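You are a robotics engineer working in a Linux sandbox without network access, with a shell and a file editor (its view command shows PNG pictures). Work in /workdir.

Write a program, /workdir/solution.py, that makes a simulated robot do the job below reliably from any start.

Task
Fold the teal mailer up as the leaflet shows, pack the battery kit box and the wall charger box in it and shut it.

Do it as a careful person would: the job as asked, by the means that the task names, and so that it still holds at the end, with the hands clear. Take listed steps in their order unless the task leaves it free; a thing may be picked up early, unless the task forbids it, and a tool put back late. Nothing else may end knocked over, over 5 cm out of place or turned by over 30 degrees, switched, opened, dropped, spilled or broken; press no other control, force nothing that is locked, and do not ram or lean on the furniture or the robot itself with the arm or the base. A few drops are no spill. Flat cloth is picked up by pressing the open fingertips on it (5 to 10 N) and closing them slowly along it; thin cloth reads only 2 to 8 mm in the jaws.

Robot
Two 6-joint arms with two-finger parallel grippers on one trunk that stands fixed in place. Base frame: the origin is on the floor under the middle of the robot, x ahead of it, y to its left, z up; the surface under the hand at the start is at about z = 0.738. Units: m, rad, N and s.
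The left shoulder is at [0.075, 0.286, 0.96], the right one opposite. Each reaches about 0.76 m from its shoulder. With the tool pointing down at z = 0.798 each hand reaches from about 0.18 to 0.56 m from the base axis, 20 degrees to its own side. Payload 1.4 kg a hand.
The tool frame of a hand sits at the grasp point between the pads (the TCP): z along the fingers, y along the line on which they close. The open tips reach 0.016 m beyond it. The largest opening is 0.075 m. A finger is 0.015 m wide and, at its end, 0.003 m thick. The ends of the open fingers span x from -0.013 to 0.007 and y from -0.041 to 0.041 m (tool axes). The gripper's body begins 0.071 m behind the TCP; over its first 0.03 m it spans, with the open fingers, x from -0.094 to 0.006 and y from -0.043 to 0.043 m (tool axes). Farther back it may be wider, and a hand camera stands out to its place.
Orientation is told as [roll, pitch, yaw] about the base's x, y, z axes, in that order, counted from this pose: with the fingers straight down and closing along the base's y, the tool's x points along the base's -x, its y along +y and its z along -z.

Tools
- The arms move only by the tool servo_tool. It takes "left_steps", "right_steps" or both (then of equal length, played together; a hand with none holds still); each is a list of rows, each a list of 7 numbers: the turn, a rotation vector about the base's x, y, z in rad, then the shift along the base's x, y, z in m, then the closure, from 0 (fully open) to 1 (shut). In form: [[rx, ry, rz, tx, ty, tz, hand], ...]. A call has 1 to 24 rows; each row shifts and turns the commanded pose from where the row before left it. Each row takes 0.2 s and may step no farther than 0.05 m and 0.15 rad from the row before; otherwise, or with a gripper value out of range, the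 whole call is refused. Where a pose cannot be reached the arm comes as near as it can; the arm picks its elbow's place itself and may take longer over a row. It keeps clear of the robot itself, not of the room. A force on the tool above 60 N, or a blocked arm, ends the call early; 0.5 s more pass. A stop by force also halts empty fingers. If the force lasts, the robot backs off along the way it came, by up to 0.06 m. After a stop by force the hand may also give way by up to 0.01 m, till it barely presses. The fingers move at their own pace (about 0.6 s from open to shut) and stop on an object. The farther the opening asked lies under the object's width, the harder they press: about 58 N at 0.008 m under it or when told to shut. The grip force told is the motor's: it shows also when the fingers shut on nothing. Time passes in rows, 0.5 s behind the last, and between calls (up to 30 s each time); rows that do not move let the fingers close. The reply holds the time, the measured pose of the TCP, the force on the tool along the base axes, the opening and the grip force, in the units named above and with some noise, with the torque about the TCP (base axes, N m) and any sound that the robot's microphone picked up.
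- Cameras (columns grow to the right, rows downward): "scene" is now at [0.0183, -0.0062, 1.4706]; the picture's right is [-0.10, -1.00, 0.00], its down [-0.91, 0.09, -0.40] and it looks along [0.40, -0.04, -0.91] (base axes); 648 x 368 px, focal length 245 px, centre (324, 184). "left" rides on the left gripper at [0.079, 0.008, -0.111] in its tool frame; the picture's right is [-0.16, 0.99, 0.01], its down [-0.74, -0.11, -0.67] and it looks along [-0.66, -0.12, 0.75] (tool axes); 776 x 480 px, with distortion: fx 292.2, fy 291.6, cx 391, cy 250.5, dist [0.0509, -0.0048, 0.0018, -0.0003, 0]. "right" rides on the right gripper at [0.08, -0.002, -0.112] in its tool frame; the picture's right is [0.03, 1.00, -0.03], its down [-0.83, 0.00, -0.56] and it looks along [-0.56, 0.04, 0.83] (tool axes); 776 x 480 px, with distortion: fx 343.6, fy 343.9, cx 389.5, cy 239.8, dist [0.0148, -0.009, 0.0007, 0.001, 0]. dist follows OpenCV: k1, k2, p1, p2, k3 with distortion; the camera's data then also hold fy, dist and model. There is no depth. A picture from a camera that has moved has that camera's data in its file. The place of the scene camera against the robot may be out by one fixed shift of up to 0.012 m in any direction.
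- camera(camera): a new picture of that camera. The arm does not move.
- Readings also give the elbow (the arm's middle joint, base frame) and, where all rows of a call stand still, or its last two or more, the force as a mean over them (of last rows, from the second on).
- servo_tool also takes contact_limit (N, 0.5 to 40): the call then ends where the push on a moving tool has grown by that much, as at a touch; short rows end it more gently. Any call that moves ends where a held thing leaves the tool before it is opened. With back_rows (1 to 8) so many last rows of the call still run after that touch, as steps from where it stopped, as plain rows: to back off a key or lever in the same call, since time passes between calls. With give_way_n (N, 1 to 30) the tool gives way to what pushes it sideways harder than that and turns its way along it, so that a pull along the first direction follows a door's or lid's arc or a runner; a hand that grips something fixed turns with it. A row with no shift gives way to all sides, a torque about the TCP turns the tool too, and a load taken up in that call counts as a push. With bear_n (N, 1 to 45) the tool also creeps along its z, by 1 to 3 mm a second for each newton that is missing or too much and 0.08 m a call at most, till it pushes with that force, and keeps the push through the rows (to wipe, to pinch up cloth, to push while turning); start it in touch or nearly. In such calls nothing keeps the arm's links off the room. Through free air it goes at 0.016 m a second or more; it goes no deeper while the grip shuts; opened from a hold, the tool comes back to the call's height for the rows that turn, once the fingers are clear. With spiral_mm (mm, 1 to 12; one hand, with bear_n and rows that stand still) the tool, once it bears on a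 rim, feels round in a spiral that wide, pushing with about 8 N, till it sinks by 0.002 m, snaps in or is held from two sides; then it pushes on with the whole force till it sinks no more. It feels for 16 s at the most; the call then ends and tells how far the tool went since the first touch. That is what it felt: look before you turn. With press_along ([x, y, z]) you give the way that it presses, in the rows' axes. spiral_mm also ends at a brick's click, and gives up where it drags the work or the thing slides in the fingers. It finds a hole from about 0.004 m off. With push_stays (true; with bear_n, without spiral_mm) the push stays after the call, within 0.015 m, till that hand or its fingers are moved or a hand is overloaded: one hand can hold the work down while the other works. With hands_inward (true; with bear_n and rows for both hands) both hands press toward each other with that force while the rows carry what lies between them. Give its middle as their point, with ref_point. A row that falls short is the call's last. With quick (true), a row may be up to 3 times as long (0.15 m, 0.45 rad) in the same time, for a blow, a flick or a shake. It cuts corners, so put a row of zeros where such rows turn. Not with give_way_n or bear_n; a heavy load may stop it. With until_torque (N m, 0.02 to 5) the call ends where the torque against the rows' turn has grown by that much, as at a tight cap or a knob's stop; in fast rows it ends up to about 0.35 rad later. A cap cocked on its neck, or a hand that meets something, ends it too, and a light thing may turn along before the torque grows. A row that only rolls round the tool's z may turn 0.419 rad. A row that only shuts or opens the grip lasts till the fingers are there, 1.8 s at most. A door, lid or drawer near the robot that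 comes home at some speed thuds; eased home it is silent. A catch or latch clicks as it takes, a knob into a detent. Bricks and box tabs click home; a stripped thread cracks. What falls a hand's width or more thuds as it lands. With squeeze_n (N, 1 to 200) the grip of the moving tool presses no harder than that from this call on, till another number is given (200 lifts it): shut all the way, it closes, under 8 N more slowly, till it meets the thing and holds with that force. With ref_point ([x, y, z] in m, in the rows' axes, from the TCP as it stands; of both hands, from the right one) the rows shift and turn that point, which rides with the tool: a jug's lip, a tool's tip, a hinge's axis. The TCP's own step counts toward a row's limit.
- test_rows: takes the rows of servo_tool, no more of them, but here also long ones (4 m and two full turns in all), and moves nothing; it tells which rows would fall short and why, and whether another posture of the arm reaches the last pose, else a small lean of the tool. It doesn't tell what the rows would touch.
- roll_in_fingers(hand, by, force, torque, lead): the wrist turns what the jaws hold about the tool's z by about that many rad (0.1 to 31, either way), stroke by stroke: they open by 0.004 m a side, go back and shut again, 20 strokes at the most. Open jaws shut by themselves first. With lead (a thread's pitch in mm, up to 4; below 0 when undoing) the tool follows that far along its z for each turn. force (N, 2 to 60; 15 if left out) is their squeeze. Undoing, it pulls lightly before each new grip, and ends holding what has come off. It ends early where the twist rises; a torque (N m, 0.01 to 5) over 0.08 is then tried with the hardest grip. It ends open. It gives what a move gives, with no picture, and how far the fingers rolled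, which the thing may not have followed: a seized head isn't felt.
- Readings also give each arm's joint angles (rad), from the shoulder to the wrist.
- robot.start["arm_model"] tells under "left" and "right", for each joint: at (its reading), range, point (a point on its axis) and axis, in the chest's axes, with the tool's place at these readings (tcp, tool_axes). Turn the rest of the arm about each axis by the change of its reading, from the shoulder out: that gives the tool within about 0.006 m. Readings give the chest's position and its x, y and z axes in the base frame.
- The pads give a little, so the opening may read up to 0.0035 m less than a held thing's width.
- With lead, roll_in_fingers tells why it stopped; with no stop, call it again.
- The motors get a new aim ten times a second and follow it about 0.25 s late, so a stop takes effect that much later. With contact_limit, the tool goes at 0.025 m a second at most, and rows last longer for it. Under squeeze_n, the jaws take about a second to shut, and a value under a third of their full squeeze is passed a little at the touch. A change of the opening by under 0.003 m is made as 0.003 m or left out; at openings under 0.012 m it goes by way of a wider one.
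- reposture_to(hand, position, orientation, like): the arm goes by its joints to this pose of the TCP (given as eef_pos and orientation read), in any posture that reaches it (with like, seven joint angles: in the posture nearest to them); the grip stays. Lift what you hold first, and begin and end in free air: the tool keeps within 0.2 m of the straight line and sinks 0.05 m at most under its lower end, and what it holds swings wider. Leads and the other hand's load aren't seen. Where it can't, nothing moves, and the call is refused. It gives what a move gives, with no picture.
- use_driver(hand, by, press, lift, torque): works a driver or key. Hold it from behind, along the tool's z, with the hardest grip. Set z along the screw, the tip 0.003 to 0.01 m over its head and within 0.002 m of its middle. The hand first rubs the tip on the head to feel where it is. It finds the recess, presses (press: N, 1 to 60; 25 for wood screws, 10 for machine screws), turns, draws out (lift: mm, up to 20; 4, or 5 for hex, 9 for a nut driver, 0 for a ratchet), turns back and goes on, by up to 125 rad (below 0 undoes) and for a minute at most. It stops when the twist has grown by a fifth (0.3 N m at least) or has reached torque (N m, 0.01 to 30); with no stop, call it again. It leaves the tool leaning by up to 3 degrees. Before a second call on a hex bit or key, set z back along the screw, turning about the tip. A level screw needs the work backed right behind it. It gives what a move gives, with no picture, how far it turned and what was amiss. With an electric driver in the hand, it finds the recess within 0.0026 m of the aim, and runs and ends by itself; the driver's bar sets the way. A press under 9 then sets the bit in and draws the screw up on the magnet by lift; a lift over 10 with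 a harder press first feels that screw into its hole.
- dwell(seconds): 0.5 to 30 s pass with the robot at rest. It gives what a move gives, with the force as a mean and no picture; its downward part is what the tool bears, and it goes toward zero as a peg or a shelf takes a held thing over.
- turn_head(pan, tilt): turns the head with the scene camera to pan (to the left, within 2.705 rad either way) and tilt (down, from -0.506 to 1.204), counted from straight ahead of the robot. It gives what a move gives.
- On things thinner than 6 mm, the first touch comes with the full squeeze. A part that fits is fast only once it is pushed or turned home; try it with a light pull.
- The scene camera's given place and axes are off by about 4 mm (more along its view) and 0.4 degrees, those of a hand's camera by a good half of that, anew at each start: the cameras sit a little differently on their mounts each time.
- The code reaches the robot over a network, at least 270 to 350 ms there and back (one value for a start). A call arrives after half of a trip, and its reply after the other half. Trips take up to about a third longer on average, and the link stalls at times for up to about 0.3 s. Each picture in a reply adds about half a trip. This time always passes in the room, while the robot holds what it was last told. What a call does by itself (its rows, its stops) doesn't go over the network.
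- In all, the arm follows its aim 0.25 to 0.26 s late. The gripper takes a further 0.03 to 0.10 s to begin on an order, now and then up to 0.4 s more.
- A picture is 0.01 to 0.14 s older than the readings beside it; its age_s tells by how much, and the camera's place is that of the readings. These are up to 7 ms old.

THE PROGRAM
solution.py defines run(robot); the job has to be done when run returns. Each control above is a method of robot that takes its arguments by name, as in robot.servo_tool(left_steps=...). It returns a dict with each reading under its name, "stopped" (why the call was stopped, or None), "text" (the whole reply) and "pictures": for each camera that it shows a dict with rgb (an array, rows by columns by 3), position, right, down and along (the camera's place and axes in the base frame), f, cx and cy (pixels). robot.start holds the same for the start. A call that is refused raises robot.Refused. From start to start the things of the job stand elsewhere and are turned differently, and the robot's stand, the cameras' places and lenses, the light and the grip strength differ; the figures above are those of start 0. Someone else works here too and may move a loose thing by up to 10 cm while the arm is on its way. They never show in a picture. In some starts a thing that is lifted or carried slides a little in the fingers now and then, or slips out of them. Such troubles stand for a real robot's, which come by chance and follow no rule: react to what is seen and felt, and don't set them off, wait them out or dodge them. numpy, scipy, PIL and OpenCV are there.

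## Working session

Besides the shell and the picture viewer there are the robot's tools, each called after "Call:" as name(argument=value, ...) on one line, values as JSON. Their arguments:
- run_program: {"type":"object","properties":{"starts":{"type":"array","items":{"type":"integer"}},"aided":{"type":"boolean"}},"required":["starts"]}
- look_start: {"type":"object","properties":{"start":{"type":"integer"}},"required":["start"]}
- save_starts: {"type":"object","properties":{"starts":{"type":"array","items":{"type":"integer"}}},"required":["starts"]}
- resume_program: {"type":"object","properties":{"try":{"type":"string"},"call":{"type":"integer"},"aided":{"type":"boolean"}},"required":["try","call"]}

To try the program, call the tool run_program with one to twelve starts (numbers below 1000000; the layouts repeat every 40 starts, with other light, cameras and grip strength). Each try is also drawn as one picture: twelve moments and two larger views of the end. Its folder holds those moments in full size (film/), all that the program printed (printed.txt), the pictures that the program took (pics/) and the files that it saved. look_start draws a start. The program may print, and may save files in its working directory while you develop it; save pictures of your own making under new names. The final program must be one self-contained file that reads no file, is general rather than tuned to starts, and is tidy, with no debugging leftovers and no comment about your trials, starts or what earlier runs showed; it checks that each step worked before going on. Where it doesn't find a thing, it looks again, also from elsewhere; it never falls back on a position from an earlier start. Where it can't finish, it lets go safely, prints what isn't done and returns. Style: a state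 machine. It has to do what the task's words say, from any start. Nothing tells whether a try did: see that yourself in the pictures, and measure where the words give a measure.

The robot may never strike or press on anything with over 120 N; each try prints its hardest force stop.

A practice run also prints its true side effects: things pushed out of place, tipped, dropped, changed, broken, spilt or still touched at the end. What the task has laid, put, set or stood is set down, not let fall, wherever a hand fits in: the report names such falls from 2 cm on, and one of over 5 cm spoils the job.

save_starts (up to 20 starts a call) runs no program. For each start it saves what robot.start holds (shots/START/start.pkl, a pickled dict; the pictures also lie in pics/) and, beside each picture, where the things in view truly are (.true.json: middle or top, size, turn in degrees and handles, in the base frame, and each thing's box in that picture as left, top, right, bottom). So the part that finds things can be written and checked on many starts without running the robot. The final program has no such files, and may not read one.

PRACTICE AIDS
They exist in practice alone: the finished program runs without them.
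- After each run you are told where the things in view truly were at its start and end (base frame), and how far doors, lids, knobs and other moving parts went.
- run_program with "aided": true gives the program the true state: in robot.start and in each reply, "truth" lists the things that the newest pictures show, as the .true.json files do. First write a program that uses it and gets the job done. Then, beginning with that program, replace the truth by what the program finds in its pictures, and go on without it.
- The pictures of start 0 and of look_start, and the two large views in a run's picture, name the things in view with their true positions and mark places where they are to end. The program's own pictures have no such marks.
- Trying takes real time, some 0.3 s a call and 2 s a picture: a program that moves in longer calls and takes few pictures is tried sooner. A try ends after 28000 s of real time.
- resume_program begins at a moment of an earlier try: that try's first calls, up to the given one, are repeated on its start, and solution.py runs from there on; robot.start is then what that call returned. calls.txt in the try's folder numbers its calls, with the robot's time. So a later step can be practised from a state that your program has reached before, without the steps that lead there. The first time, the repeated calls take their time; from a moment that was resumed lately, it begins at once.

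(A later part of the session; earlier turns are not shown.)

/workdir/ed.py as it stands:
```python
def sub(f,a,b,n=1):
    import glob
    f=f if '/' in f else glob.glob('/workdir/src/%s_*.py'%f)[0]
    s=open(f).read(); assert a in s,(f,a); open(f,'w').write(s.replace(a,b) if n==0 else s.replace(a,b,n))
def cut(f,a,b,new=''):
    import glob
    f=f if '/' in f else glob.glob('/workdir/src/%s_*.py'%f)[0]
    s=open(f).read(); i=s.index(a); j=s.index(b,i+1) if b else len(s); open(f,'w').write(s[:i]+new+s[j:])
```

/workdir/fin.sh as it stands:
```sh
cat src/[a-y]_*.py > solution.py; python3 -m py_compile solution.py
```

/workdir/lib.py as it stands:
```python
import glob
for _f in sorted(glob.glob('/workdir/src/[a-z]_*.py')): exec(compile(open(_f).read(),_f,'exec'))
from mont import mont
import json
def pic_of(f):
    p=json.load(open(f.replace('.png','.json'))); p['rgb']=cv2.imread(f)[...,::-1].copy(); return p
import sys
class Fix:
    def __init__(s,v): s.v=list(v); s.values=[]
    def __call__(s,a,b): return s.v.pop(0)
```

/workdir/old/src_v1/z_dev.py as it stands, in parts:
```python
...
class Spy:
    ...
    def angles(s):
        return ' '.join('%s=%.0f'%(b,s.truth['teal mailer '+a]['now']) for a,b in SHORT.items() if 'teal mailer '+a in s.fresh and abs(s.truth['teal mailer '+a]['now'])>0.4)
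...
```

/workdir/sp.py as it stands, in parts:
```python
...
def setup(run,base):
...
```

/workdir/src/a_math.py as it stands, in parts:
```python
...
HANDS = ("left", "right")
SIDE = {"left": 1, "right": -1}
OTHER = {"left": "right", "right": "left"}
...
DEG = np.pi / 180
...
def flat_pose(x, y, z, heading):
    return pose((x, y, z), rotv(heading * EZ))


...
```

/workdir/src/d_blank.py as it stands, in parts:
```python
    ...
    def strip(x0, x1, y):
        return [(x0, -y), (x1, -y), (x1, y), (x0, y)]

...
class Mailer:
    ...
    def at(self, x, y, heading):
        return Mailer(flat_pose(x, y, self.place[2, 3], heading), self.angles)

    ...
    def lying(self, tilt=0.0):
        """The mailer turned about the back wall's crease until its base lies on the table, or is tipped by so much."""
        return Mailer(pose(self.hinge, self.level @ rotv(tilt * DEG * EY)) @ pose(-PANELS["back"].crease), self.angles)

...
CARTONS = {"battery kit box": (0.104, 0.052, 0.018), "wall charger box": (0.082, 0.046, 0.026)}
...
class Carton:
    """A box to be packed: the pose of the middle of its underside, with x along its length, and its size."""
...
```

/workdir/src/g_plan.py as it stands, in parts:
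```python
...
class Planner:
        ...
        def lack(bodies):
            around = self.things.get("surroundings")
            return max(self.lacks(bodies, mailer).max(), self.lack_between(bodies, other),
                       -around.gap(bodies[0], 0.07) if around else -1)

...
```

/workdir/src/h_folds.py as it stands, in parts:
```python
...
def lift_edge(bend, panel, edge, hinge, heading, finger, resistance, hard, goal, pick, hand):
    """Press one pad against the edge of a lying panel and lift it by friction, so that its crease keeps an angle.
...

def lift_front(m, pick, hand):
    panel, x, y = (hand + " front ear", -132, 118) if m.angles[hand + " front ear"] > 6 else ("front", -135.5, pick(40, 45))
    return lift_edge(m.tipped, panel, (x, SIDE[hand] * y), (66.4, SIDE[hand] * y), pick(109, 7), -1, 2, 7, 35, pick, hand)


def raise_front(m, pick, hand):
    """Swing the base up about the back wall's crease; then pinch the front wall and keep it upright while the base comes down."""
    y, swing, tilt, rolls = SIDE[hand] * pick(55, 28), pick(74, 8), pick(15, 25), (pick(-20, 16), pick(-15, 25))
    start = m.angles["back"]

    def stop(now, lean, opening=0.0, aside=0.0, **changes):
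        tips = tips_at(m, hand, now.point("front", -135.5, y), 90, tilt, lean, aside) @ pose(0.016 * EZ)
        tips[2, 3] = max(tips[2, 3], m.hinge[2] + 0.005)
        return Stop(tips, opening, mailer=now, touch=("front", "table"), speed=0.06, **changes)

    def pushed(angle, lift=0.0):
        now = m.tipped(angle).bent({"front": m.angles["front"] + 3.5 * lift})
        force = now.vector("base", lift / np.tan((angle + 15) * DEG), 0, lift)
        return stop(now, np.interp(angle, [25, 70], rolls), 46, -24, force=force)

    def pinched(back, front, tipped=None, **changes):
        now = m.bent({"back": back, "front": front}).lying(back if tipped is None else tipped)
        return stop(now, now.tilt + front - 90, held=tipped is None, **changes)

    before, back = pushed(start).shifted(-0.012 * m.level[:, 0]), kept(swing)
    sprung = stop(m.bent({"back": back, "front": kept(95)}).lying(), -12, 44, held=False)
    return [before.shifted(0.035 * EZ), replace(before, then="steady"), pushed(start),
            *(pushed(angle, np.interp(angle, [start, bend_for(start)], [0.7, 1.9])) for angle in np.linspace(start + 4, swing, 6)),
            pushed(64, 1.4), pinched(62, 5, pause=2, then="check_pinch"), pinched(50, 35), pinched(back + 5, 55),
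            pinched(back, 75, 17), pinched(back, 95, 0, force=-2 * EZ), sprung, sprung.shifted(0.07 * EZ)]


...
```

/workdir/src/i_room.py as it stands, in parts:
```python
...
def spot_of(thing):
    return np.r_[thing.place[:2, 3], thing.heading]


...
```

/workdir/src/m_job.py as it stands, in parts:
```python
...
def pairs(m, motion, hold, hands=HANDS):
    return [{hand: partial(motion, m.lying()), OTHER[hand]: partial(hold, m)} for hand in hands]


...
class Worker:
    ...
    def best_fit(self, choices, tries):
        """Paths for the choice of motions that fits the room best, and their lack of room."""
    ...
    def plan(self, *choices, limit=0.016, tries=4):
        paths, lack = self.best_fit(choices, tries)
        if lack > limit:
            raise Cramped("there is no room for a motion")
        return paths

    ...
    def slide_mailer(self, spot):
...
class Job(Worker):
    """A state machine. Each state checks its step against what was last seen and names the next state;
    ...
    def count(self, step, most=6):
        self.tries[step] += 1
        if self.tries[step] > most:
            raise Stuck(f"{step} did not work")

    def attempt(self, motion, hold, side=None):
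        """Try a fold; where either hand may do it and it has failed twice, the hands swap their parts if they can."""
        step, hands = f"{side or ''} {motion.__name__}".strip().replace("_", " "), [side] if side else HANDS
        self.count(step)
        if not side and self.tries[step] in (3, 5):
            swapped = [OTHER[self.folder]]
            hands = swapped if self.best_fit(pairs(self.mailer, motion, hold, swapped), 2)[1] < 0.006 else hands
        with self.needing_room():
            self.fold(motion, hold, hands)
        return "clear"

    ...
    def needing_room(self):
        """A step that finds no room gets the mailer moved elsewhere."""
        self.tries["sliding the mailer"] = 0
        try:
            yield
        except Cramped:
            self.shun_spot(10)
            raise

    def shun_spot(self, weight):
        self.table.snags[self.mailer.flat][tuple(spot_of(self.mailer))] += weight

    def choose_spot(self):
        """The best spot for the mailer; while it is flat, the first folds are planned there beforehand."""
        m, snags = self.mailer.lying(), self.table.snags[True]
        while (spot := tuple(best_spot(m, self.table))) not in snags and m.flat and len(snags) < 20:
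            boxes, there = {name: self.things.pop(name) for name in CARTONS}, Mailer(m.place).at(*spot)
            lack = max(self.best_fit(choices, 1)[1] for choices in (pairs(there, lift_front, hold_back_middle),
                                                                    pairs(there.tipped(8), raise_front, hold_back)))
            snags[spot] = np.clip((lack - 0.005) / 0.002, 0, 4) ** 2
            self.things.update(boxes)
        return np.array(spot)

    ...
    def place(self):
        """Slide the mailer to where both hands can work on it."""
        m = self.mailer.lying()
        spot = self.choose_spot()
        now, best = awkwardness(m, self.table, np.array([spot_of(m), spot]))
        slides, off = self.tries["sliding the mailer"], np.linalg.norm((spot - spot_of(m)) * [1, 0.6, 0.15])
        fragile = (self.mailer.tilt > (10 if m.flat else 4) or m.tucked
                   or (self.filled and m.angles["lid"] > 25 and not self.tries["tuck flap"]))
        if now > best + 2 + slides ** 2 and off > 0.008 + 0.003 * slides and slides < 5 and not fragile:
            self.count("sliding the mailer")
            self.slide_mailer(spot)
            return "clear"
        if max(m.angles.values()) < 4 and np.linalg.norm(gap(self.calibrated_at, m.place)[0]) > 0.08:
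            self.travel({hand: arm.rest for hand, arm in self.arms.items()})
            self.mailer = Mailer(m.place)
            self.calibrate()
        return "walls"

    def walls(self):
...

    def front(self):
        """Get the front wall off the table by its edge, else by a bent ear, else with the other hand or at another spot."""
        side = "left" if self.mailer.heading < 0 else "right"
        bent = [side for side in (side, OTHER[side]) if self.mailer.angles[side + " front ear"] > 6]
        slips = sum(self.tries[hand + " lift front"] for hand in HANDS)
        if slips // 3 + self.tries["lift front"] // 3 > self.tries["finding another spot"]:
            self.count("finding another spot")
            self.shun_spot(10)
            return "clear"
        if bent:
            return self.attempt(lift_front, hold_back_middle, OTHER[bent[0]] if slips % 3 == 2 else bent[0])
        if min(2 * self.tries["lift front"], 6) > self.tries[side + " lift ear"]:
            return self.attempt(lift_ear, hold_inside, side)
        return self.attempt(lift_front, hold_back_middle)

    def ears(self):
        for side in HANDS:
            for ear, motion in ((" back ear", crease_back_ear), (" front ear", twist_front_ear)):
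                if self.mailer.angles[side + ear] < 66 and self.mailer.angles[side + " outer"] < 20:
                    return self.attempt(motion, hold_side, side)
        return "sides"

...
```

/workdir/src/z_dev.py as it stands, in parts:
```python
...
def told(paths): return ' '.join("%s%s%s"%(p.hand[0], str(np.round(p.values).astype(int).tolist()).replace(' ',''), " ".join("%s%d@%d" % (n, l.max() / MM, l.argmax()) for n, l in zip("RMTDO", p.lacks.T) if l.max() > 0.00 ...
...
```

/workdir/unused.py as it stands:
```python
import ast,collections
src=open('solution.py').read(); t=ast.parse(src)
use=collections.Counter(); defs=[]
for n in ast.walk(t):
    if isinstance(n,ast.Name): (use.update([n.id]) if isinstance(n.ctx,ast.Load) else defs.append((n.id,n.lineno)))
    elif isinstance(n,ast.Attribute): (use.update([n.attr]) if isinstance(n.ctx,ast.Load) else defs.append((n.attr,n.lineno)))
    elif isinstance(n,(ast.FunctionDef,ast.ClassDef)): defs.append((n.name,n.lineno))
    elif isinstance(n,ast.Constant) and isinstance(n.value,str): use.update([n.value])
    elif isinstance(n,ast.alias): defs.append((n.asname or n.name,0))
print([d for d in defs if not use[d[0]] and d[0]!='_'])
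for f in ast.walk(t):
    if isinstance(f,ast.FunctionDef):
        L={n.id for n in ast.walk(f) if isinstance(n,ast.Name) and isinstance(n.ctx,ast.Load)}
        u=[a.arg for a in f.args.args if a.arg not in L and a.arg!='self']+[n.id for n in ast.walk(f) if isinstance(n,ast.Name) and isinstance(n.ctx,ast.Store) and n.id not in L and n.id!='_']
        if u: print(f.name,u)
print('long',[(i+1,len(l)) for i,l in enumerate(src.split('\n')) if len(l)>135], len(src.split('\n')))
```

```bash
cd /workdir && python3 - <<'E'
from ed import *
cut('h','def lift_front(m, pick, hand):','def raise_front(','''def lift_front(m, pick, hand):
    y = SIDE[hand] * pick(40, 45)
    return lift_edge(m.tipped, "front", (-135.5, y), (66.4, y), pick(109, 7), -1, 2, 7, 35, pick, hand)


def lift_corner(m, pick, hand):
    """Lift the front wall by the root of a bent ear."""
    y = SIDE[hand] * 118
    return lift_edge(m.tipped, hand + " front ear", (-132, y), (66.4, y), pick(109, 7), -1, 2, 7, 35, pick, hand)


''')
cut('m','    def front(self):','    def ears(self):','''    def front(self):
        """Get the front wall off the table, by its edge and by a bent ear in turn; failing that, try another spot."""
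        side = "left" if self.mailer.heading < 0 else "right"
        bent = [side for side in (side, OTHER[side]) if self.mailer.angles[side + " front ear"] > 6]
        tries = self.tries["lift front"]
        if bent and min(tries, 4) > self.tries[bent[0] + " lift corner"] and self.lack(lift_corner, hold_back_middle, bent[0]) < 0.014:
            return self.attempt(lift_corner, hold_back_middle, bent[0])
        if not bent and min(2 * tries, 6) > self.tries[side + " lift ear"] and self.lack(lift_ear, hold_inside, side) < 0.014:
            return self.attempt(lift_ear, hold_inside, side)
        if tries // 3 > self.tries["finding another spot"]:
            self.count("finding another spot")
            self.shun_spot(spot_of(self.mailer), 10)
            return "clear"
        return self.attempt(lift_front, hold_back_middle, most=10)

''')
cut('m','    def attempt(self','        with self.needing_room():\n            self.fold(','''    def lack(self, motion, hold, hand):
        return self.best_fit(pairs(self.mailer, motion, hold, [hand]), 2)[1]

    def attempt(self, motion, hold, side=None, most=6):
        """Try a fold; where either hand may do it and it has failed twice, the hands swap their parts if they can."""
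        step, hands = f"{side or ''} {motion.__name__}".strip().replace("_", " "), [side] if side else HANDS
        self.count(step, most)
        if not side and self.tries[step] in (3, 5, 8) and self.lack(motion, hold, OTHER[self.folder]) < 0.006:
            hands = [OTHER[self.folder]]
''')
sub('m','            self.shun_spot(10)\n            raise','            self.shun_spot(spot_of(self.mailer), 10)\n            raise')
sub('m','''    def shun_spot(self, weight):
        self.table.snags[self.mailer.flat][tuple(spot_of(self.mailer))] += weight
''','''    def shun_spot(self, spot, weight):
        self.table.snags[self.mailer.flat][tuple(spot)] += weight

    def way_to(self, spot):
        return np.linalg.norm((spot - spot_of(self.mailer.lying())) * [1, 0.6, 0.15])
''')
sub('m','len(snags) < 20','len(snags) < 30')
sub('m','''        slides, off = self.tries["sliding the mailer"], np.linalg.norm((spot - spot_of(m)) * [1, 0.6, 0.15])
''','''        slides = self.tries["sliding the mailer"]
''')
sub('m','and off > 0.008 + 0.003','and self.way_to(spot) > 0.008 + 0.003')
sub('m','''            self.slide_mailer(spot)
''','''            self.slide_mailer(spot)
            if slides >= 2 and self.mailer.flat and self.way_to(spot) > 0.02:
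                self.shun_spot(spot, 5)
''')
sub('m','"""Slide the mailer to where both hands can work on it."""','"""Slide the mailer to where both hands can work on it; a spot that the flat blank does not get to is given up."""')
E
grep -n "shun_spot\|lift_front\|lift_corner" src/[a-y]*.py | cut -c1-110; sh fin.sh; python3 unused.py
cat > t1.py <<'E'
from sp import *
j=setup('205_start218','200_start164'); boxes={n:j.things.pop(n) for n in CARTONS if n in j.things}
calls=[]
def fold(s,m,h,hands):
    w,ho=s.plan(*pairs(s.mailer,m,h,hands),tries=1); s.folder=w.hand; calls.append(m.__name__[5:]+w.hand[0]); print(m.__name__,told([w,ho]))
    if m is lift_ear: s.mailer=s.mailer.bent({w.hand+' front ear':19})
Job.fold=fold
j.tries=Counter(); j.mailer=j.mailer.at(.335,.115,-28*DEG)
for k in range(5):
    assert j.walls()=='front'; j.front()
E
cat > t2.py <<'E'
from sp import *
j=setup('205_start223','200_start164'); j.tries=Counter()
for n in CARTONS: j.things[n]=Carton(n,flat_pose(.4,-.45,j.table.z,0),np.array(CARTONS[n]))
j.table.snags[True].update({(.345,.16,4*DEG):16})
def slide(s,spot):
    print('slide',fm(spot[:2]),round(spot[2]/DEG),flush=True); s.mailer=s.mailer.at(*(spot if spot[2]<0 else (.32,.12,15*DEG)))
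Job.slide_mailer=slide; Job.calibrate=lambda s:None; Job.travel=lambda *a:None
for k in range(6):
    if j.place()!='clear': break
print('ok')
E
(timeout 70 python3 t1.py > tmp/o1 2>&1 & timeout 70 python3 t2.py > tmp/o2 2>&1; wait); tail -n 8 tmp/o1 tmp/o2
```

```text
src/h_folds.py:170:def lift_front(m, pick, hand):
src/h_folds.py:175:def lift_corner(m, pick, hand):
src/m_job.py:476:            self.shun_spot(spot_of(self.mailer), 10)
src/m_job.py:479:    def shun_spot(self, spot, weight):
src/m_job.py:490:            lack = max(self.best_fit(choices, 1)[1] for choices in (pairs(there, lift_front, 
src/m_job.py:541:                self.shun_spot(spot, 5)
src/m_job.py:577:        if bent and min(tries, 4) > self.tries[bent[0] + " lift corner"] and self.lack(lift_c
src/m_job.py:578:            return self.attempt(lift_corner, hold_back_middle, bent[0])
src/m_job.py:583:            self.shun_spot(spot_of(self.mailer), 10)
src/m_job.py:585:        return self.attempt(lift_front, hold_back_middle, most=10)
[('run', 2808), ('__call__', 1247)]
steady ['stop']
skim ['stop']
check_pinch ['stop']
press_lightly ['stop']
long [] 2812
==> tmp/o1 <==
lift_front l[82,102,10]D4@12 r[105,79,121,0,12]
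lift_ear l[-94,11] r[-9,28,85,37,24]
lift_corner l[102,-1] r[106,45,112,-1,1]
lift_front l[82,102,10]D4@12 r[105,79,121,0,12]
lift_corner l[102,-1] r[106,45,112,-1,1]

==> tmp/o2 <==
slide 345,85 12
slide 345,85 12
slide 345,85 12
ok
```

```bash
cd /workdir && cp solution.py final_v3.py && grep -cE "pickle|def log|Spy" solution.py
```

```text
1
```

Call:
run_program(starts=[258,263,202,203,204,205,206,207,208,209,211,212])

```text
start 258: the program ran to its end; ended at 1946 s after 865 calls; force stops 0; side effects: none; picture: runs/206_start258/film.png
truly, at the start (base frame, m): teal mailer middle [0.28, 0.157, 0.733], turned -101.0 degrees; battery kit box middle [0.293, -0.167, 0.74], turned 106.0 degrees; teal mailer inside top [0.284, 0.156, 0.735], turned -101.0 degrees; wall charger box middle [0.395, -0.108, 0.745], turned 139.0 degrees; teal mailer right inner wall middle [0.239, -0.057, 0.733], turned to 0.0 degrees (shut 90.0, open 0.0); teal mailer right back ear middle [0.352, 0.006, 0.733], turned to 0.0 degrees (shut 90.0, open 0.0); teal mailer right wall top middle [0.246, -0.021, 0.733], turned to 0.0 degrees (shut 90.0, open 0.0); teal mailer right outer wall middle [0.253, 0.017, 0.733], turned to 0.0 degrees (shut 90.0, open 0.0); teal mailer right lid wing middle [0.455, -0.002, 0.733], turned to 0.0 degrees (shut 90.0, open 0.0); teal mailer back wall middle [0.379, 0.138, 0.733], turned to -0.0 degrees (shut 90.0, open 0.0); teal mailer front wall middle [0.181, 0.176, 0.733], turned to 0.0 degrees (shut 90.0, open 0.0); camera module middle [0.418, -0.26, 0.749], turned -83.0 degrees; teal mailer left outer wall middle [0.307, 0.297, 0.733], turned to 0.0 degrees (shut 90.0, open 0.0); teal mailer left back ear middle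 [0.403, 0.271, 0.733], turned to 0.0 degrees (shut 90.0, open 0.0); earpiece middle [0.468, -0.254, 0.749], turned -83.0 degrees; teal mailer left front ear middle [0.208, 0.308, 0.733], turned to -0.0 degrees (shut 90.0, open 0.0)
truly, at the end (base frame, m): lens ring middle [0.436, -0.417, 0.747], turned -83.0 degrees; yellow cloth middle [0.16, 0.665, 0.75], its own corners [[0.237, 0.701, 0.738], [0.205, 0.627, 0.734], [0.083, 0.622, 0.733], [0.091, 0.763, 0.734]], 29% lying open; lens ring middle [0.43, -0.368, 0.747], turned -83.0 degrees; loudspeaker middle [0.486, -0.415, 0.749], turned -83.0 degrees; camera module middle [0.423, -0.308, 0.749], turned -83.0 degrees; sim reader middle [0.48, -0.361, 0.749], turned -83.0 degrees; camera module middle [0.418, -0.26, 0.749], turned -83.0 degrees; vibration motor middle [0.474, -0.304, 0.749], turned -83.0 degrees; parts carrier middle [0.489, -0.337, 0.74], turned -83.0 degrees; white tray middle [0.43, 0.737, 0.744], turned -80.0 degrees; charging coil middle [0.556, -0.422, 0.747], turned -83.0 degrees; earpiece middle [0.468, -0.254, 0.749], turned -83.0 degrees; phone battery pack middle [0.547, -0.347, 0.749], turned -83.0 degrees; teal mailer left wall top middle [0.408, 0.179, 0.802], turned to 91.8 degrees (shut 90.0, open 0.0); teal mailer left outer wall middle [0.408, 0.183, 0.768], turned to 89.6 degrees (shut 90.0, open 0.0); teal mailer left inner wall middle [0.408, 0.176, 0.768], turned to 88.5 degrees (shut 90.0, open 0.0)
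truly, parts that move: teal mailer right inner wall turns from 90 (shut) to 0 (open) degrees: 0 at the start, 0 to 108.9 on the way, 86.5 at the end; teal mailer right back ear turns from 90 (shut) to 0 (open) degrees: 0 at the start, -31 to 154.6 on the way, 89.6 at the end; teal mailer right wall top turns from 90 (shut) to 0 (open) degrees: 0 at the start, -0.4 to 98 on the way, 92.9 at the end; teal mailer right outer wall turns from 90 (shut) to 0 (open) degrees: 0 at the start, -2.3 to 90.4 on the way, 89.6 at the end; teal mailer right lid wing turns from 90 (shut) to 0 (open) degrees: 0 at the start, 0 to 93.8 on the way, 89.1 at the end; teal mailer back wall turns from 90 (shut) to 0 (open) degrees: -0 at the start, -0 to 149.2 on the way, 91.1 at the end; teal mailer front wall turns from 90 (shut) to 0 (open) degrees: 0 at the start, 0 to 146 on the way, 89.3 at the end; teal mailer left outer wall turns from 90 (shut) to 0 (open) degrees: 0 at the start, -9.6 to 90.7 on the way, 89.6 at the end

start 263: the program ran to its end; ended at 1766 s after 770 calls; force stops 0; side effects: none; picture: runs/206_start263/film.png
truly, at the start (base frame, m): teal mailer middle [0.319, 0.336, 0.746], turned -90.0 degrees; battery kit box middle [0.308, -0.002, 0.754], turned 82.0 degrees; teal mailer inside top [0.323, 0.336, 0.748], turned -90.0 degrees; wall charger box middle [0.637, 0.057, 0.757], turned -151.0 degrees; teal mailer left outer wall middle [0.319, 0.479, 0.746], turned to 0.0 degrees (shut 90.0, open 0.0); teal mailer left wall top middle [0.319, 0.517, 0.746], turned to 0.0 degrees (shut 90.0, open 0.0); teal mailer left front ear middle [0.219, 0.471, 0.746], turned to -0.0 degrees (shut 90.0, open 0.0); teal mailer front wall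 middle [0.219, 0.336, 0.746], turned to 0.0 degrees (shut 90.0, open 0.0); teal mailer left back ear middle [0.419, 0.471, 0.746], turned to 0.0 degrees (shut 90.0, open 0.0); teal mailer back wall middle [0.421, 0.336, 0.746], turned to -0.0 degrees (shut 90.0, open 0.0); teal mailer left inner wall middle [0.319, 0.554, 0.746], turned to 0.0 degrees (shut 90.0, open 0.0); teal mailer left lid wing middle [0.521, 0.46, 0.746], turned to 0.0 degrees (shut 90.0, open 0.0); teal mailer right outer wall middle [0.32, 0.193, 0.746], turned to 0.0 degrees (shut 90.0, open 0.0); teal mailer lid middle [0.52, 0.337, 0.746], turned to -0.0 degrees (shut 90.0, open 0.0); camera module middle [0.515, -0.22, 0.763], turned -37.0 degrees; teal mailer right front ear middle [0.22, 0.201, 0.746], turned to -0.0 degrees (shut 90.0, open 0.0)
truly, at the end (base frame, m): yellow cloth middle [0.237, 0.779, 0.763], its own corners [[0.313, 0.814, 0.751], [0.282, 0.741, 0.747], [0.16, 0.734, 0.746], [0.168, 0.876, 0.747]], 29% lying open; teal mailer left wall top middle [0.422, 0.182, 0.815], turned to 88.5 degrees (shut 90.0, open 0.0); teal mailer left outer wall middle [0.422, 0.185, 0.781], turned to 89.6 degrees (shut 90.0, open 0.0); teal mailer left inner wall middle [0.423, 0.178, 0.781], turned to 90.9 degrees (shut 90.0, open 0.0); teal mailer left lid wing middle [0.423, 0.174, 0.787], turned to 89.1 degrees (shut 90.0, open 0.0); camera module middle [0.515, -0.22, 0.763], turned -37.0 degrees; camera module middle [0.552, -0.248, 0.763], turned -37.0 degrees
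truly, parts that move: teal mailer left outer wall turns from 90 (shut) to 0 (open) degrees: 0 at the start, -7.3 to 92.5 on the way, 89.6 at the end; teal mailer left wall top turns from 90 (shut) to 0 (open) degrees: 0 at the start, -0.4 to 91 on the way, 88.5 at the end; teal mailer left front ear turns from 90 (shut) to 0 (open) degrees: -0 at the start, -27.8 to 157.2 on the way, 89.6 at the end; teal mailer front wall turns from 90 (shut) to 0 (open) degrees: 0 at the start, 0 to 148 on the way, 89.3 at the end; teal mailer left back ear turns from 90 (shut) to 0 (open) degrees: 0 at the start, -28.6 to 157.8 on the way, 89.6 at the end; teal mailer back wall turns from 90 (shut) to 0 (open) degrees: -0 at the start, -0 to 148.5 on the way, 91.1 at the end; teal mailer left inner wall turns from 90 (shut) to 0 (open) degrees: 0 at the start, 0 to 116.3 on the way, 90.9 at the end; teal mailer left lid wing turns from 90 (shut) to 0 (open) degrees: 0 at the start, 0 to 107.9 on the way, 89.1 at the end

start 202: the program ran to its end; ended at 1483 s after 656 calls; force stops 0; side effects: none; picture: runs/206_start202/film.png
truly, at the start (base frame, m): teal mailer middle [0.398, 0.146, 0.751], turned -84.0 degrees; battery kit box middle [0.638, -0.102, 0.758], turned -115.0 degrees; teal mailer inside top [0.402, 0.147, 0.752], turned -84.0 degrees; wall charger box middle [0.327, -0.211, 0.763], turned 118.0 degrees; teal mailer right front ear middle [0.313, 0.002, 0.751], turned to -0.0 degrees (shut 90.0, open 0.0); teal mailer right inner wall middle [0.42, -0.071, 0.751], turned to 0.0 degrees (shut 90.0, open 0.0); teal mailer right wall top middle [0.417, -0.034, 0.751], turned to 0.0 degrees (shut 90.0, open 0.0); teal mailer right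 outer wall middle [0.413, 0.004, 0.751], turned to 0.0 degrees (shut 90.0, open 0.0); teal mailer front wall middle [0.298, 0.136, 0.751], turned to 0.0 degrees (shut 90.0, open 0.0); teal mailer left front ear middle [0.285, 0.27, 0.751], turned to -0.0 degrees (shut 90.0, open 0.0); teal mailer left outer wall middle [0.383, 0.288, 0.751], turned to 0.0 degrees (shut 90.0, open 0.0); teal mailer right back ear middle [0.511, 0.022, 0.751], turned to 0.0 degrees (shut 90.0, open 0.0); teal mailer left wall top middle [0.38, 0.326, 0.751], turned to 0.0 degrees (shut 90.0, open 0.0); teal mailer left inner wall middle [0.376, 0.363, 0.751], turned to 0.0 degrees (shut 90.0, open 0.0); teal mailer back wall middle [0.499, 0.156, 0.751], turned to -0.0 degrees (shut 90.0, open 0.0); teal mailer left back ear middle [0.483, 0.291, 0.751], turned to 0.0 degrees (shut 90.0, open 0.0)
truly, at the end (base frame, m): yellow cloth middle [0.294, 0.633, 0.768], its own corners [[0.373, 0.662, 0.755], [0.336, 0.591, 0.752], [0.214, 0.595, 0.75], [0.233, 0.735, 0.752]], 29% lying open; lens ring middle [0.492, -0.475, 0.765], turned -92.0 degrees; lens ring middle [0.494, -0.43, 0.765], turned -92.0 degrees; camera module middle [0.496, -0.373, 0.768], turned -92.0 degrees; loudspeaker middle [0.541, -0.48, 0.767], turned -92.0 degrees; sim reader middle [0.542, -0.43, 0.767], turned -92.0 degrees; camera module middle [0.498, -0.328, 0.768], turned -92.0 degrees; vibration motor middle [0.544, -0.377, 0.767], turned -92.0 degrees; teal mailer left wall top middle [0.398, 0.173, 0.82], turned to 91.7 degrees (shut 90.0, open 0.0); parts carrier middle [0.554, -0.409, 0.758], turned -92.0 degrees; white tray middle [0.541, 0.643, 0.762], turned -26.0 degrees; earpiece middle [0.546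, -0.33, 0.767], turned -92.0 degrees; teal mailer left outer wall middle [0.398, 0.176, 0.785], turned to 89.6 degrees (shut 90.0, open 0.0); teal mailer left inner wall middle [0.398, 0.169, 0.785], turned to 88.6 degrees (shut 90.0, open 0.0); teal mailer left lid wing middle [0.398, 0.165, 0.791], turned to 88.1 degrees (shut 90.0, open 0.0); charging coil middle [0.605, -0.497, 0.765], turned -92.0 degrees
truly, parts that move: teal mailer right front ear turns from 90 (shut) to 0 (open) degrees: -0 at the start, -24.1 to 157.8 on the way, 89.6 at the end; teal mailer right inner wall turns from 90 (shut) to 0 (open) degrees: 0 at the start, 0 to 111.5 on the way, 86.6 at the end; teal mailer right wall top turns from 90 (shut) to 0 (open) degrees: 0 at the start, -0.4 to 98.9 on the way, 92.8 at the end; teal mailer right outer wall turns from 90 (shut) to 0 (open) degrees: 0 at the start, -0.7 to 90.4 on the way, 89.6 at the end; teal mailer front wall turns from 90 (shut) to 0 (open) degrees: 0 at the start, 0 to 147.1 on the way, 89.3 at the end; teal mailer left front ear turns from 90 (shut) to 0 (open) degrees: -0 at the start, -24.1 to 157.5 on the way, 89.6 at the end; teal mailer left outer wall turns from 90 (shut) to 0 (open) degrees: 0 at the start, -3.9 to 91.6 on the way, 89.6 at the end; teal mailer right back ear turns from 90 (shut) to 0 (open) degrees: 0 at the start, -31 to 151 on the way, 89.6 at the end

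start 203: the program ran to its end; ended at 1855 s after 871 calls; force stops 0; side effects: none; picture: runs/206_start203/film.png
truly, at the start (base frame, m): teal mailer middle [0.421, 0.124, 0.732], turned -131.0 degrees; battery kit box middle [0.324, -0.155, 0.739], turned -22.0 degrees; teal mailer inside top [0.424, 0.122, 0.734], turned -131.0 degrees; wall charger box middle [0.501, -0.213, 0.743], turned -34.0 degrees; lens ring middle [0.348, -0.483, 0.746], turned -102.0 degrees; camera module middle [0.361, -0.423, 0.748], turned -102.0 degrees; lens ring middle [0.338, -0.53, 0.746], turned -102.0 degrees; camera module middle [0.371, -0.376, 0.748], turned -102.0 degrees; sim reader middle [0.4, -0.492, 0.747], turned -102.0 degrees; loudspeaker middle [0.388, -0.545, 0.747], turned -102.0 degrees; vibration motor middle [0.412, -0.436, 0.747], turned -102.0 degrees; parts carrier middle [0.416, -0.473, 0.739], turned -102.0 degrees; earpiece middle [0.422, -0.387, 0.747], turned -102.0 degrees; phone battery pack middle [0.47, -0.501, 0.748], turned -102.0 degrees; charging port board middle [0.483, -0.441, 0.747], turned -102.0 degrees; charging coil middle [0.454, -0.575, 0.745], turned -102.0 degrees
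truly, at the end (base frame, m): teal mailer middle [0.401, 0.093, 0.732], turned -98.0 degrees; battery kit box middle [0.413, 0.124, 0.742], turned -8.0 degrees; teal mailer inside top [0.405, 0.093, 0.734], turned -98.0 degrees; wall charger box middle [0.276, -0.378, 0.743], turned -100.0 degrees; lens ring middle [0.338, -0.53, 0.746], turned -102.0 degrees; lens ring middle [0.348, -0.483, 0.746], turned -102.0 degrees; camera module middle [0.361, -0.423, 0.748], turned -102.0 degrees; loudspeaker middle [0.388, -0.545, 0.747], turned -102.0 degrees; sim reader middle [0.4, -0.492, 0.747], turned -102.0 degrees; vibration motor middle [0.412, -0.436, 0.747], turned -102.0 degrees; camera module middle [0.371, -0.376, 0.748], turned -102.0 degrees; parts carrier middle [0.416, -0.473, 0.739], turned -102.0 degrees; earpiece middle [0.422, -0.387, 0.747], turned -102.0 degrees; phone battery pack middle [0.47, -0.501, 0.748], turned -102.0 degrees; charging coil middle [0.454, -0.575, 0.745], turned -102.0 degrees; charging port board middle [0.483, -0.441, 0.747], turned -102.0 degrees
truly, parts that move: teal mailer front wall turns from 90 (shut) to 0 (open) degrees: 0 at the start, 0 to 144.6 on the way, 89.5 at the end; teal mailer left front ear turns from 90 (shut) to 0 (open) degrees: -0 at the start, -14.9 to 157.6 on the way, 89.6 at the end; teal mailer left outer wall turns from 90 (shut) to 0 (open) degrees: 0 at the start, -3 to 92.1 on the way, 89.6 at the end; teal mailer right front ear turns from 90 (shut) to 0 (open) degrees: -0 at the start, -15.4 to 158.3 on the way, 89.6 at the end; teal mailer back wall turns from 90 (shut) to 0 (open) degrees: -0 at the start, -0 to 143 on the way, 89.7 at the end; teal mailer right outer wall turns from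 90 (shut) to 0 (open) degrees: 0 at the start, -2.5 to 90.4 on the way, 89.6 at the end; teal mailer left wall top turns from 90 (shut) to 0 (open) degrees: 0 at the start, -0.4 to 93.8 on the way, 84.7 at the end; teal mailer left inner wall turns from 90 (shut) to 0 (open) degrees: 0 at the start, 0 to 119.9 on the way, 94.7 at the end
In state front: the finger has slipped off the card
In state sides: the finger has slipped off the card
In state sides: the finger has slipped off the card
In state pack: there is no room for a motion
In state pack: there is no room for a motion
In state pack: there is no room for a motion
In state pack: there is no room for a motion
In state pack: there is no room for a motion
In state pack: there is no room for a motion
In state pack: there is no room for a motion
Not done: packing the wall charger box did not work, so the mailer is not folded, packed and shut.

start 204: the program ran to its end; ended at 1396 s after 639 calls; force stops 0; side effects: none; picture: runs/206_start204/film.png
truly, at the start (base frame, m): teal mailer middle [0.393, 0.126, 0.741], turned -85.0 degrees; battery kit box middle [0.324, -0.21, 0.748], turned 74.0 degrees; teal mailer inside top [0.397, 0.127, 0.743], turned -85.0 degrees; wall charger box middle [0.576, -0.09, 0.752], turned 21.0 degrees; teal mailer front wall middle [0.293, 0.117, 0.741], turned to 0.0 degrees (shut 90.0, open 0.0); teal mailer left outer wall middle [0.38, 0.269, 0.741], turned to 0.0 degrees (shut 90.0, open 0.0); teal mailer left front ear middle [0.281, 0.251, 0.741], turned to -0.0 degrees (shut 90.0, open 0.0); teal mailer left wall top middle [0.376, 0.306, 0.741], turned to 0.0 degrees (shut 90.0, open 0.0); teal mailer back wall middle [0.494, 0.135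, 0.741], turned to -0.0 degrees (shut 90.0, open 0.0); teal mailer left back ear middle [0.48, 0.27, 0.741], turned to 0.0 degrees (shut 90.0, open 0.0); teal mailer left inner wall middle [0.373, 0.343, 0.741], turned to 0.0 degrees (shut 90.0, open 0.0); teal mailer right front ear middle [0.306, -0.017, 0.741], turned to -0.0 degrees (shut 90.0, open 0.0); teal mailer right outer wall middle [0.406, -0.016, 0.741], turned to 0.0 degrees (shut 90.0, open 0.0); teal mailer right back ear middle [0.505, 0.001, 0.741], turned to 0.0 degrees (shut 90.0, open 0.0); teal mailer right wall top middle [0.41, -0.054, 0.741], turned to 0.0 degrees (shut 90.0, open 0.0); teal mailer lid middle [0.593, 0.145, 0.741], turned to -0.0 degrees (shut 90.0, open 0.0)
truly, at the end (base frame, m): yellow cloth middle [0.33, 0.689, 0.758], its own corners [[0.411, 0.714, 0.746], [0.37, 0.645, 0.742], [0.249, 0.655, 0.741], [0.274, 0.794, 0.742]], 29% lying open; lens ring middle [0.469, -0.425, 0.755], turned -94.0 degrees; lens ring middle [0.473, -0.374, 0.755], turned -94.0 degrees; loudspeaker middle [0.521, -0.432, 0.757], turned -94.0 degrees; camera module middle [0.477, -0.311, 0.758], turned -94.0 degrees; sim reader middle [0.525, -0.376, 0.757], turned -94.0 degrees; vibration motor middle [0.529, -0.317, 0.757], turned -94.0 degrees; camera module middle [0.481, -0.26, 0.758], turned -94.0 degrees; parts carrier middle [0.539, -0.353, 0.748], turned -94.0 degrees; charging coil middle [0.59, -0.453, 0.755], turned -94.0 degrees; teal mailer left wall top middle [0.451, 0.191, 0.81], turned to 87.9 degrees (shut 90.0, open 0.0); phone battery pack middle [0.596, -0.374, 0.758], turned -94.0 degrees; teal mailer left outer wall middle [0.451, 0.194, 0.776], turned to 89.6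 degrees (shut 90.0, open 0.0); earpiece middle [0.533, -0.264, 0.757], turned -94.0 degrees; teal mailer left inner wall middle [0.451, 0.187, 0.776], turned to 91.7 degrees (shut 90.0, open 0.0); teal mailer left lid wing middle [0.451, 0.183, 0.782], turned to 88.9 degrees (shut 90.0, open 0.0)
truly, parts that move: teal mailer front wall turns from 90 (shut) to 0 (open) degrees: 0 at the start, 0 to 145.9 on the way, 89.3 at the end; teal mailer left outer wall turns from 90 (shut) to 0 (open) degrees: 0 at the start, -3.6 to 93.3 on the way, 89.6 at the end; teal mailer left front ear turns from 90 (shut) to 0 (open) degrees: -0 at the start, -20.7 to 157.4 on the way, 89.6 at the end; teal mailer left wall top turns from 90 (shut) to 0 (open) degrees: 0 at the start, -0.5 to 92.4 on the way, 87.9 at the end; teal mailer back wall turns from 90 (shut) to 0 (open) degrees: -0 at the start, -0 to 147.4 on the way, 91.1 at the end; teal mailer left back ear turns from 90 (shut) to 0 (open) degrees: 0 at the start, -24.2 to 148.2 on the way, 89.6 at the end; teal mailer left inner wall turns from 90 (shut) to 0 (open) degrees: 0 at the start, 0 to 123.7 on the way, 91.7 at the end; teal mailer right front ear turns from 90 (shut) to 0 (open) degrees: -0 at the start, -20.7 to 157.9 on the way, 89.6 at the end

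start 205: the program ran to its end; ended at 2373 s after 1072 calls; force stops 0; side effects: none; picture: runs/206_start205/film.png
truly, at the start (base frame, m): teal mailer middle [0.388, 0.237, 0.735], turned -88.0 degrees; battery kit box middle [0.305, -0.188, 0.743], turned 89.0 degrees; teal mailer inside top [0.392, 0.237, 0.736], turned -88.0 degrees; wall charger box middle [0.553, -0.145, 0.746], turned -173.0 degrees; teal mailer front wall middle [0.287, 0.233, 0.735], turned to 0.0 degrees (shut 90.0, open 0.0); teal mailer left outer wall middle [0.384, 0.38, 0.735], turned to 0.0 degrees (shut 90.0, open 0.0); lens ring middle [0.497, -0.469, 0.749], turned -83.0 degrees; teal mailer back wall middle [0.489, 0.24, 0.735], turned to -0.0 degrees (shut 90.0, open 0.0); lens ring middle [0.49, -0.418, 0.749], turned -83.0 degrees; teal mailer left front ear middle [0.284, 0.368, 0.735], turned to -0.0 degrees (shut 90.0, open 0.0); teal mailer left wall top middle [0.382, 0.418, 0.735], turned to 0.0 degrees (shut 90.0, open 0.0); teal mailer left back ear middle [0.483, 0.375, 0.735], turned to 0.0 degrees (shut 90.0, open 0.0); camera module middle [0.483, -0.354, 0.751], turned -83.0 degrees; loudspeaker middle [0.546, -0.467, 0.751], turned -83.0 degrees; sim reader middle [0.538, -0.41, 0.751], turned -83.0 degrees; teal mailer left inner wall middle [0.381, 0.455, 0.735], turned to 0.0 degrees (shut 90.0, open 0.0)
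truly, at the end (base frame, m): teal mailer middle [0.427, 0.105, 0.735], turned -91.0 degrees; battery kit box middle [0.273, -0.165, 0.743], turned -59.0 degrees; teal mailer inside top [0.431, 0.105, 0.736], turned -91.0 degrees; wall charger box middle [0.599, -0.578, 0.748], turned 150.0 degrees; yellow cloth middle [0.357, 0.647, 0.752], its own corners [[0.439, 0.668, 0.74], [0.394, 0.601, 0.736], [0.274, 0.617, 0.734], [0.307, 0.755, 0.736]], 29% lying open; lens ring middle [0.497, -0.469, 0.749], turned -83.0 degrees; lens ring middle [0.49, -0.418, 0.749], turned -83.0 degrees; teal mailer left wall top middle [0.428, 0.258, 0.792], turned to 24.7 degrees (shut 90.0, open 0.0); camera module middle [0.483, -0.354, 0.751], turned -83.0 degrees; teal mailer left inner wall middle [0.428, 0.233, 0.818], turned to 63.0 degrees (shut 90.0, open 0.0); loudspeaker middle [0.546, -0.467, 0.751], turned -83.0 degrees; camera module middle [0.476, -0.303, 0.751], turned -83.0 degrees; sim reader middle [0.538, -0.41, 0.751], turned -83.0 degrees; teal mailer left front ear middle [0.386, 0.213, 0.772], turned to 84.8 degrees (shut 90.0, open 0.0); teal mailer left outer wall middle [0.428, 0.235, 0.762], turned to 51.1 degrees (shut 90.0, open 0.0); vibration motor middle [0.531, -0.35, 0.751], turned -83.0 degrees
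truly, parts that move: teal mailer front wall turns from 90 (shut) to 0 (open) degrees: 0 at the start, -0.1 to 145.3 on the way, 81.7 at the end; teal mailer left outer wall turns from 90 (shut) to 0 (open) degrees: 0 at the start, -3.9 to 92.1 on the way, 51.1 at the end; teal mailer back wall turns from 90 (shut) to 0 (open) degrees: -0 at the start, -0.2 to 143.9 on the way, 78.5 at the end; teal mailer left front ear turns from 90 (shut) to 0 (open) degrees: -0 at the start, -18.6 to 157.8 on the way, 84.8 at the end; teal mailer left wall top turns from 90 (shut) to 0 (open) degrees: 0 at the start, -0.4 to 37.2 on the way, 24.7 at the end; teal mailer left back ear turns from 90 (shut) to 0 (open) degrees: 0 at the start, -13.7 to 150.9 on the way, 78.6 at the end; teal mailer left inner wall turns from 90 (shut) to 0 (open) degrees: 0 at the start, 0 to 115.3 on the way, 63 at the end; teal mailer right outer wall turns from 90 (shut) to 0 (open) degrees: 0 at the start, -2.3 to 3.8 on the way, 2.7 at the end
In state front: the finger has slipped off the card
In state front: the finger has slipped off the card
In state front: the finger has slipped off the card
In state front: the finger has slipped off the card
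In state walls: the fingers have missed the card
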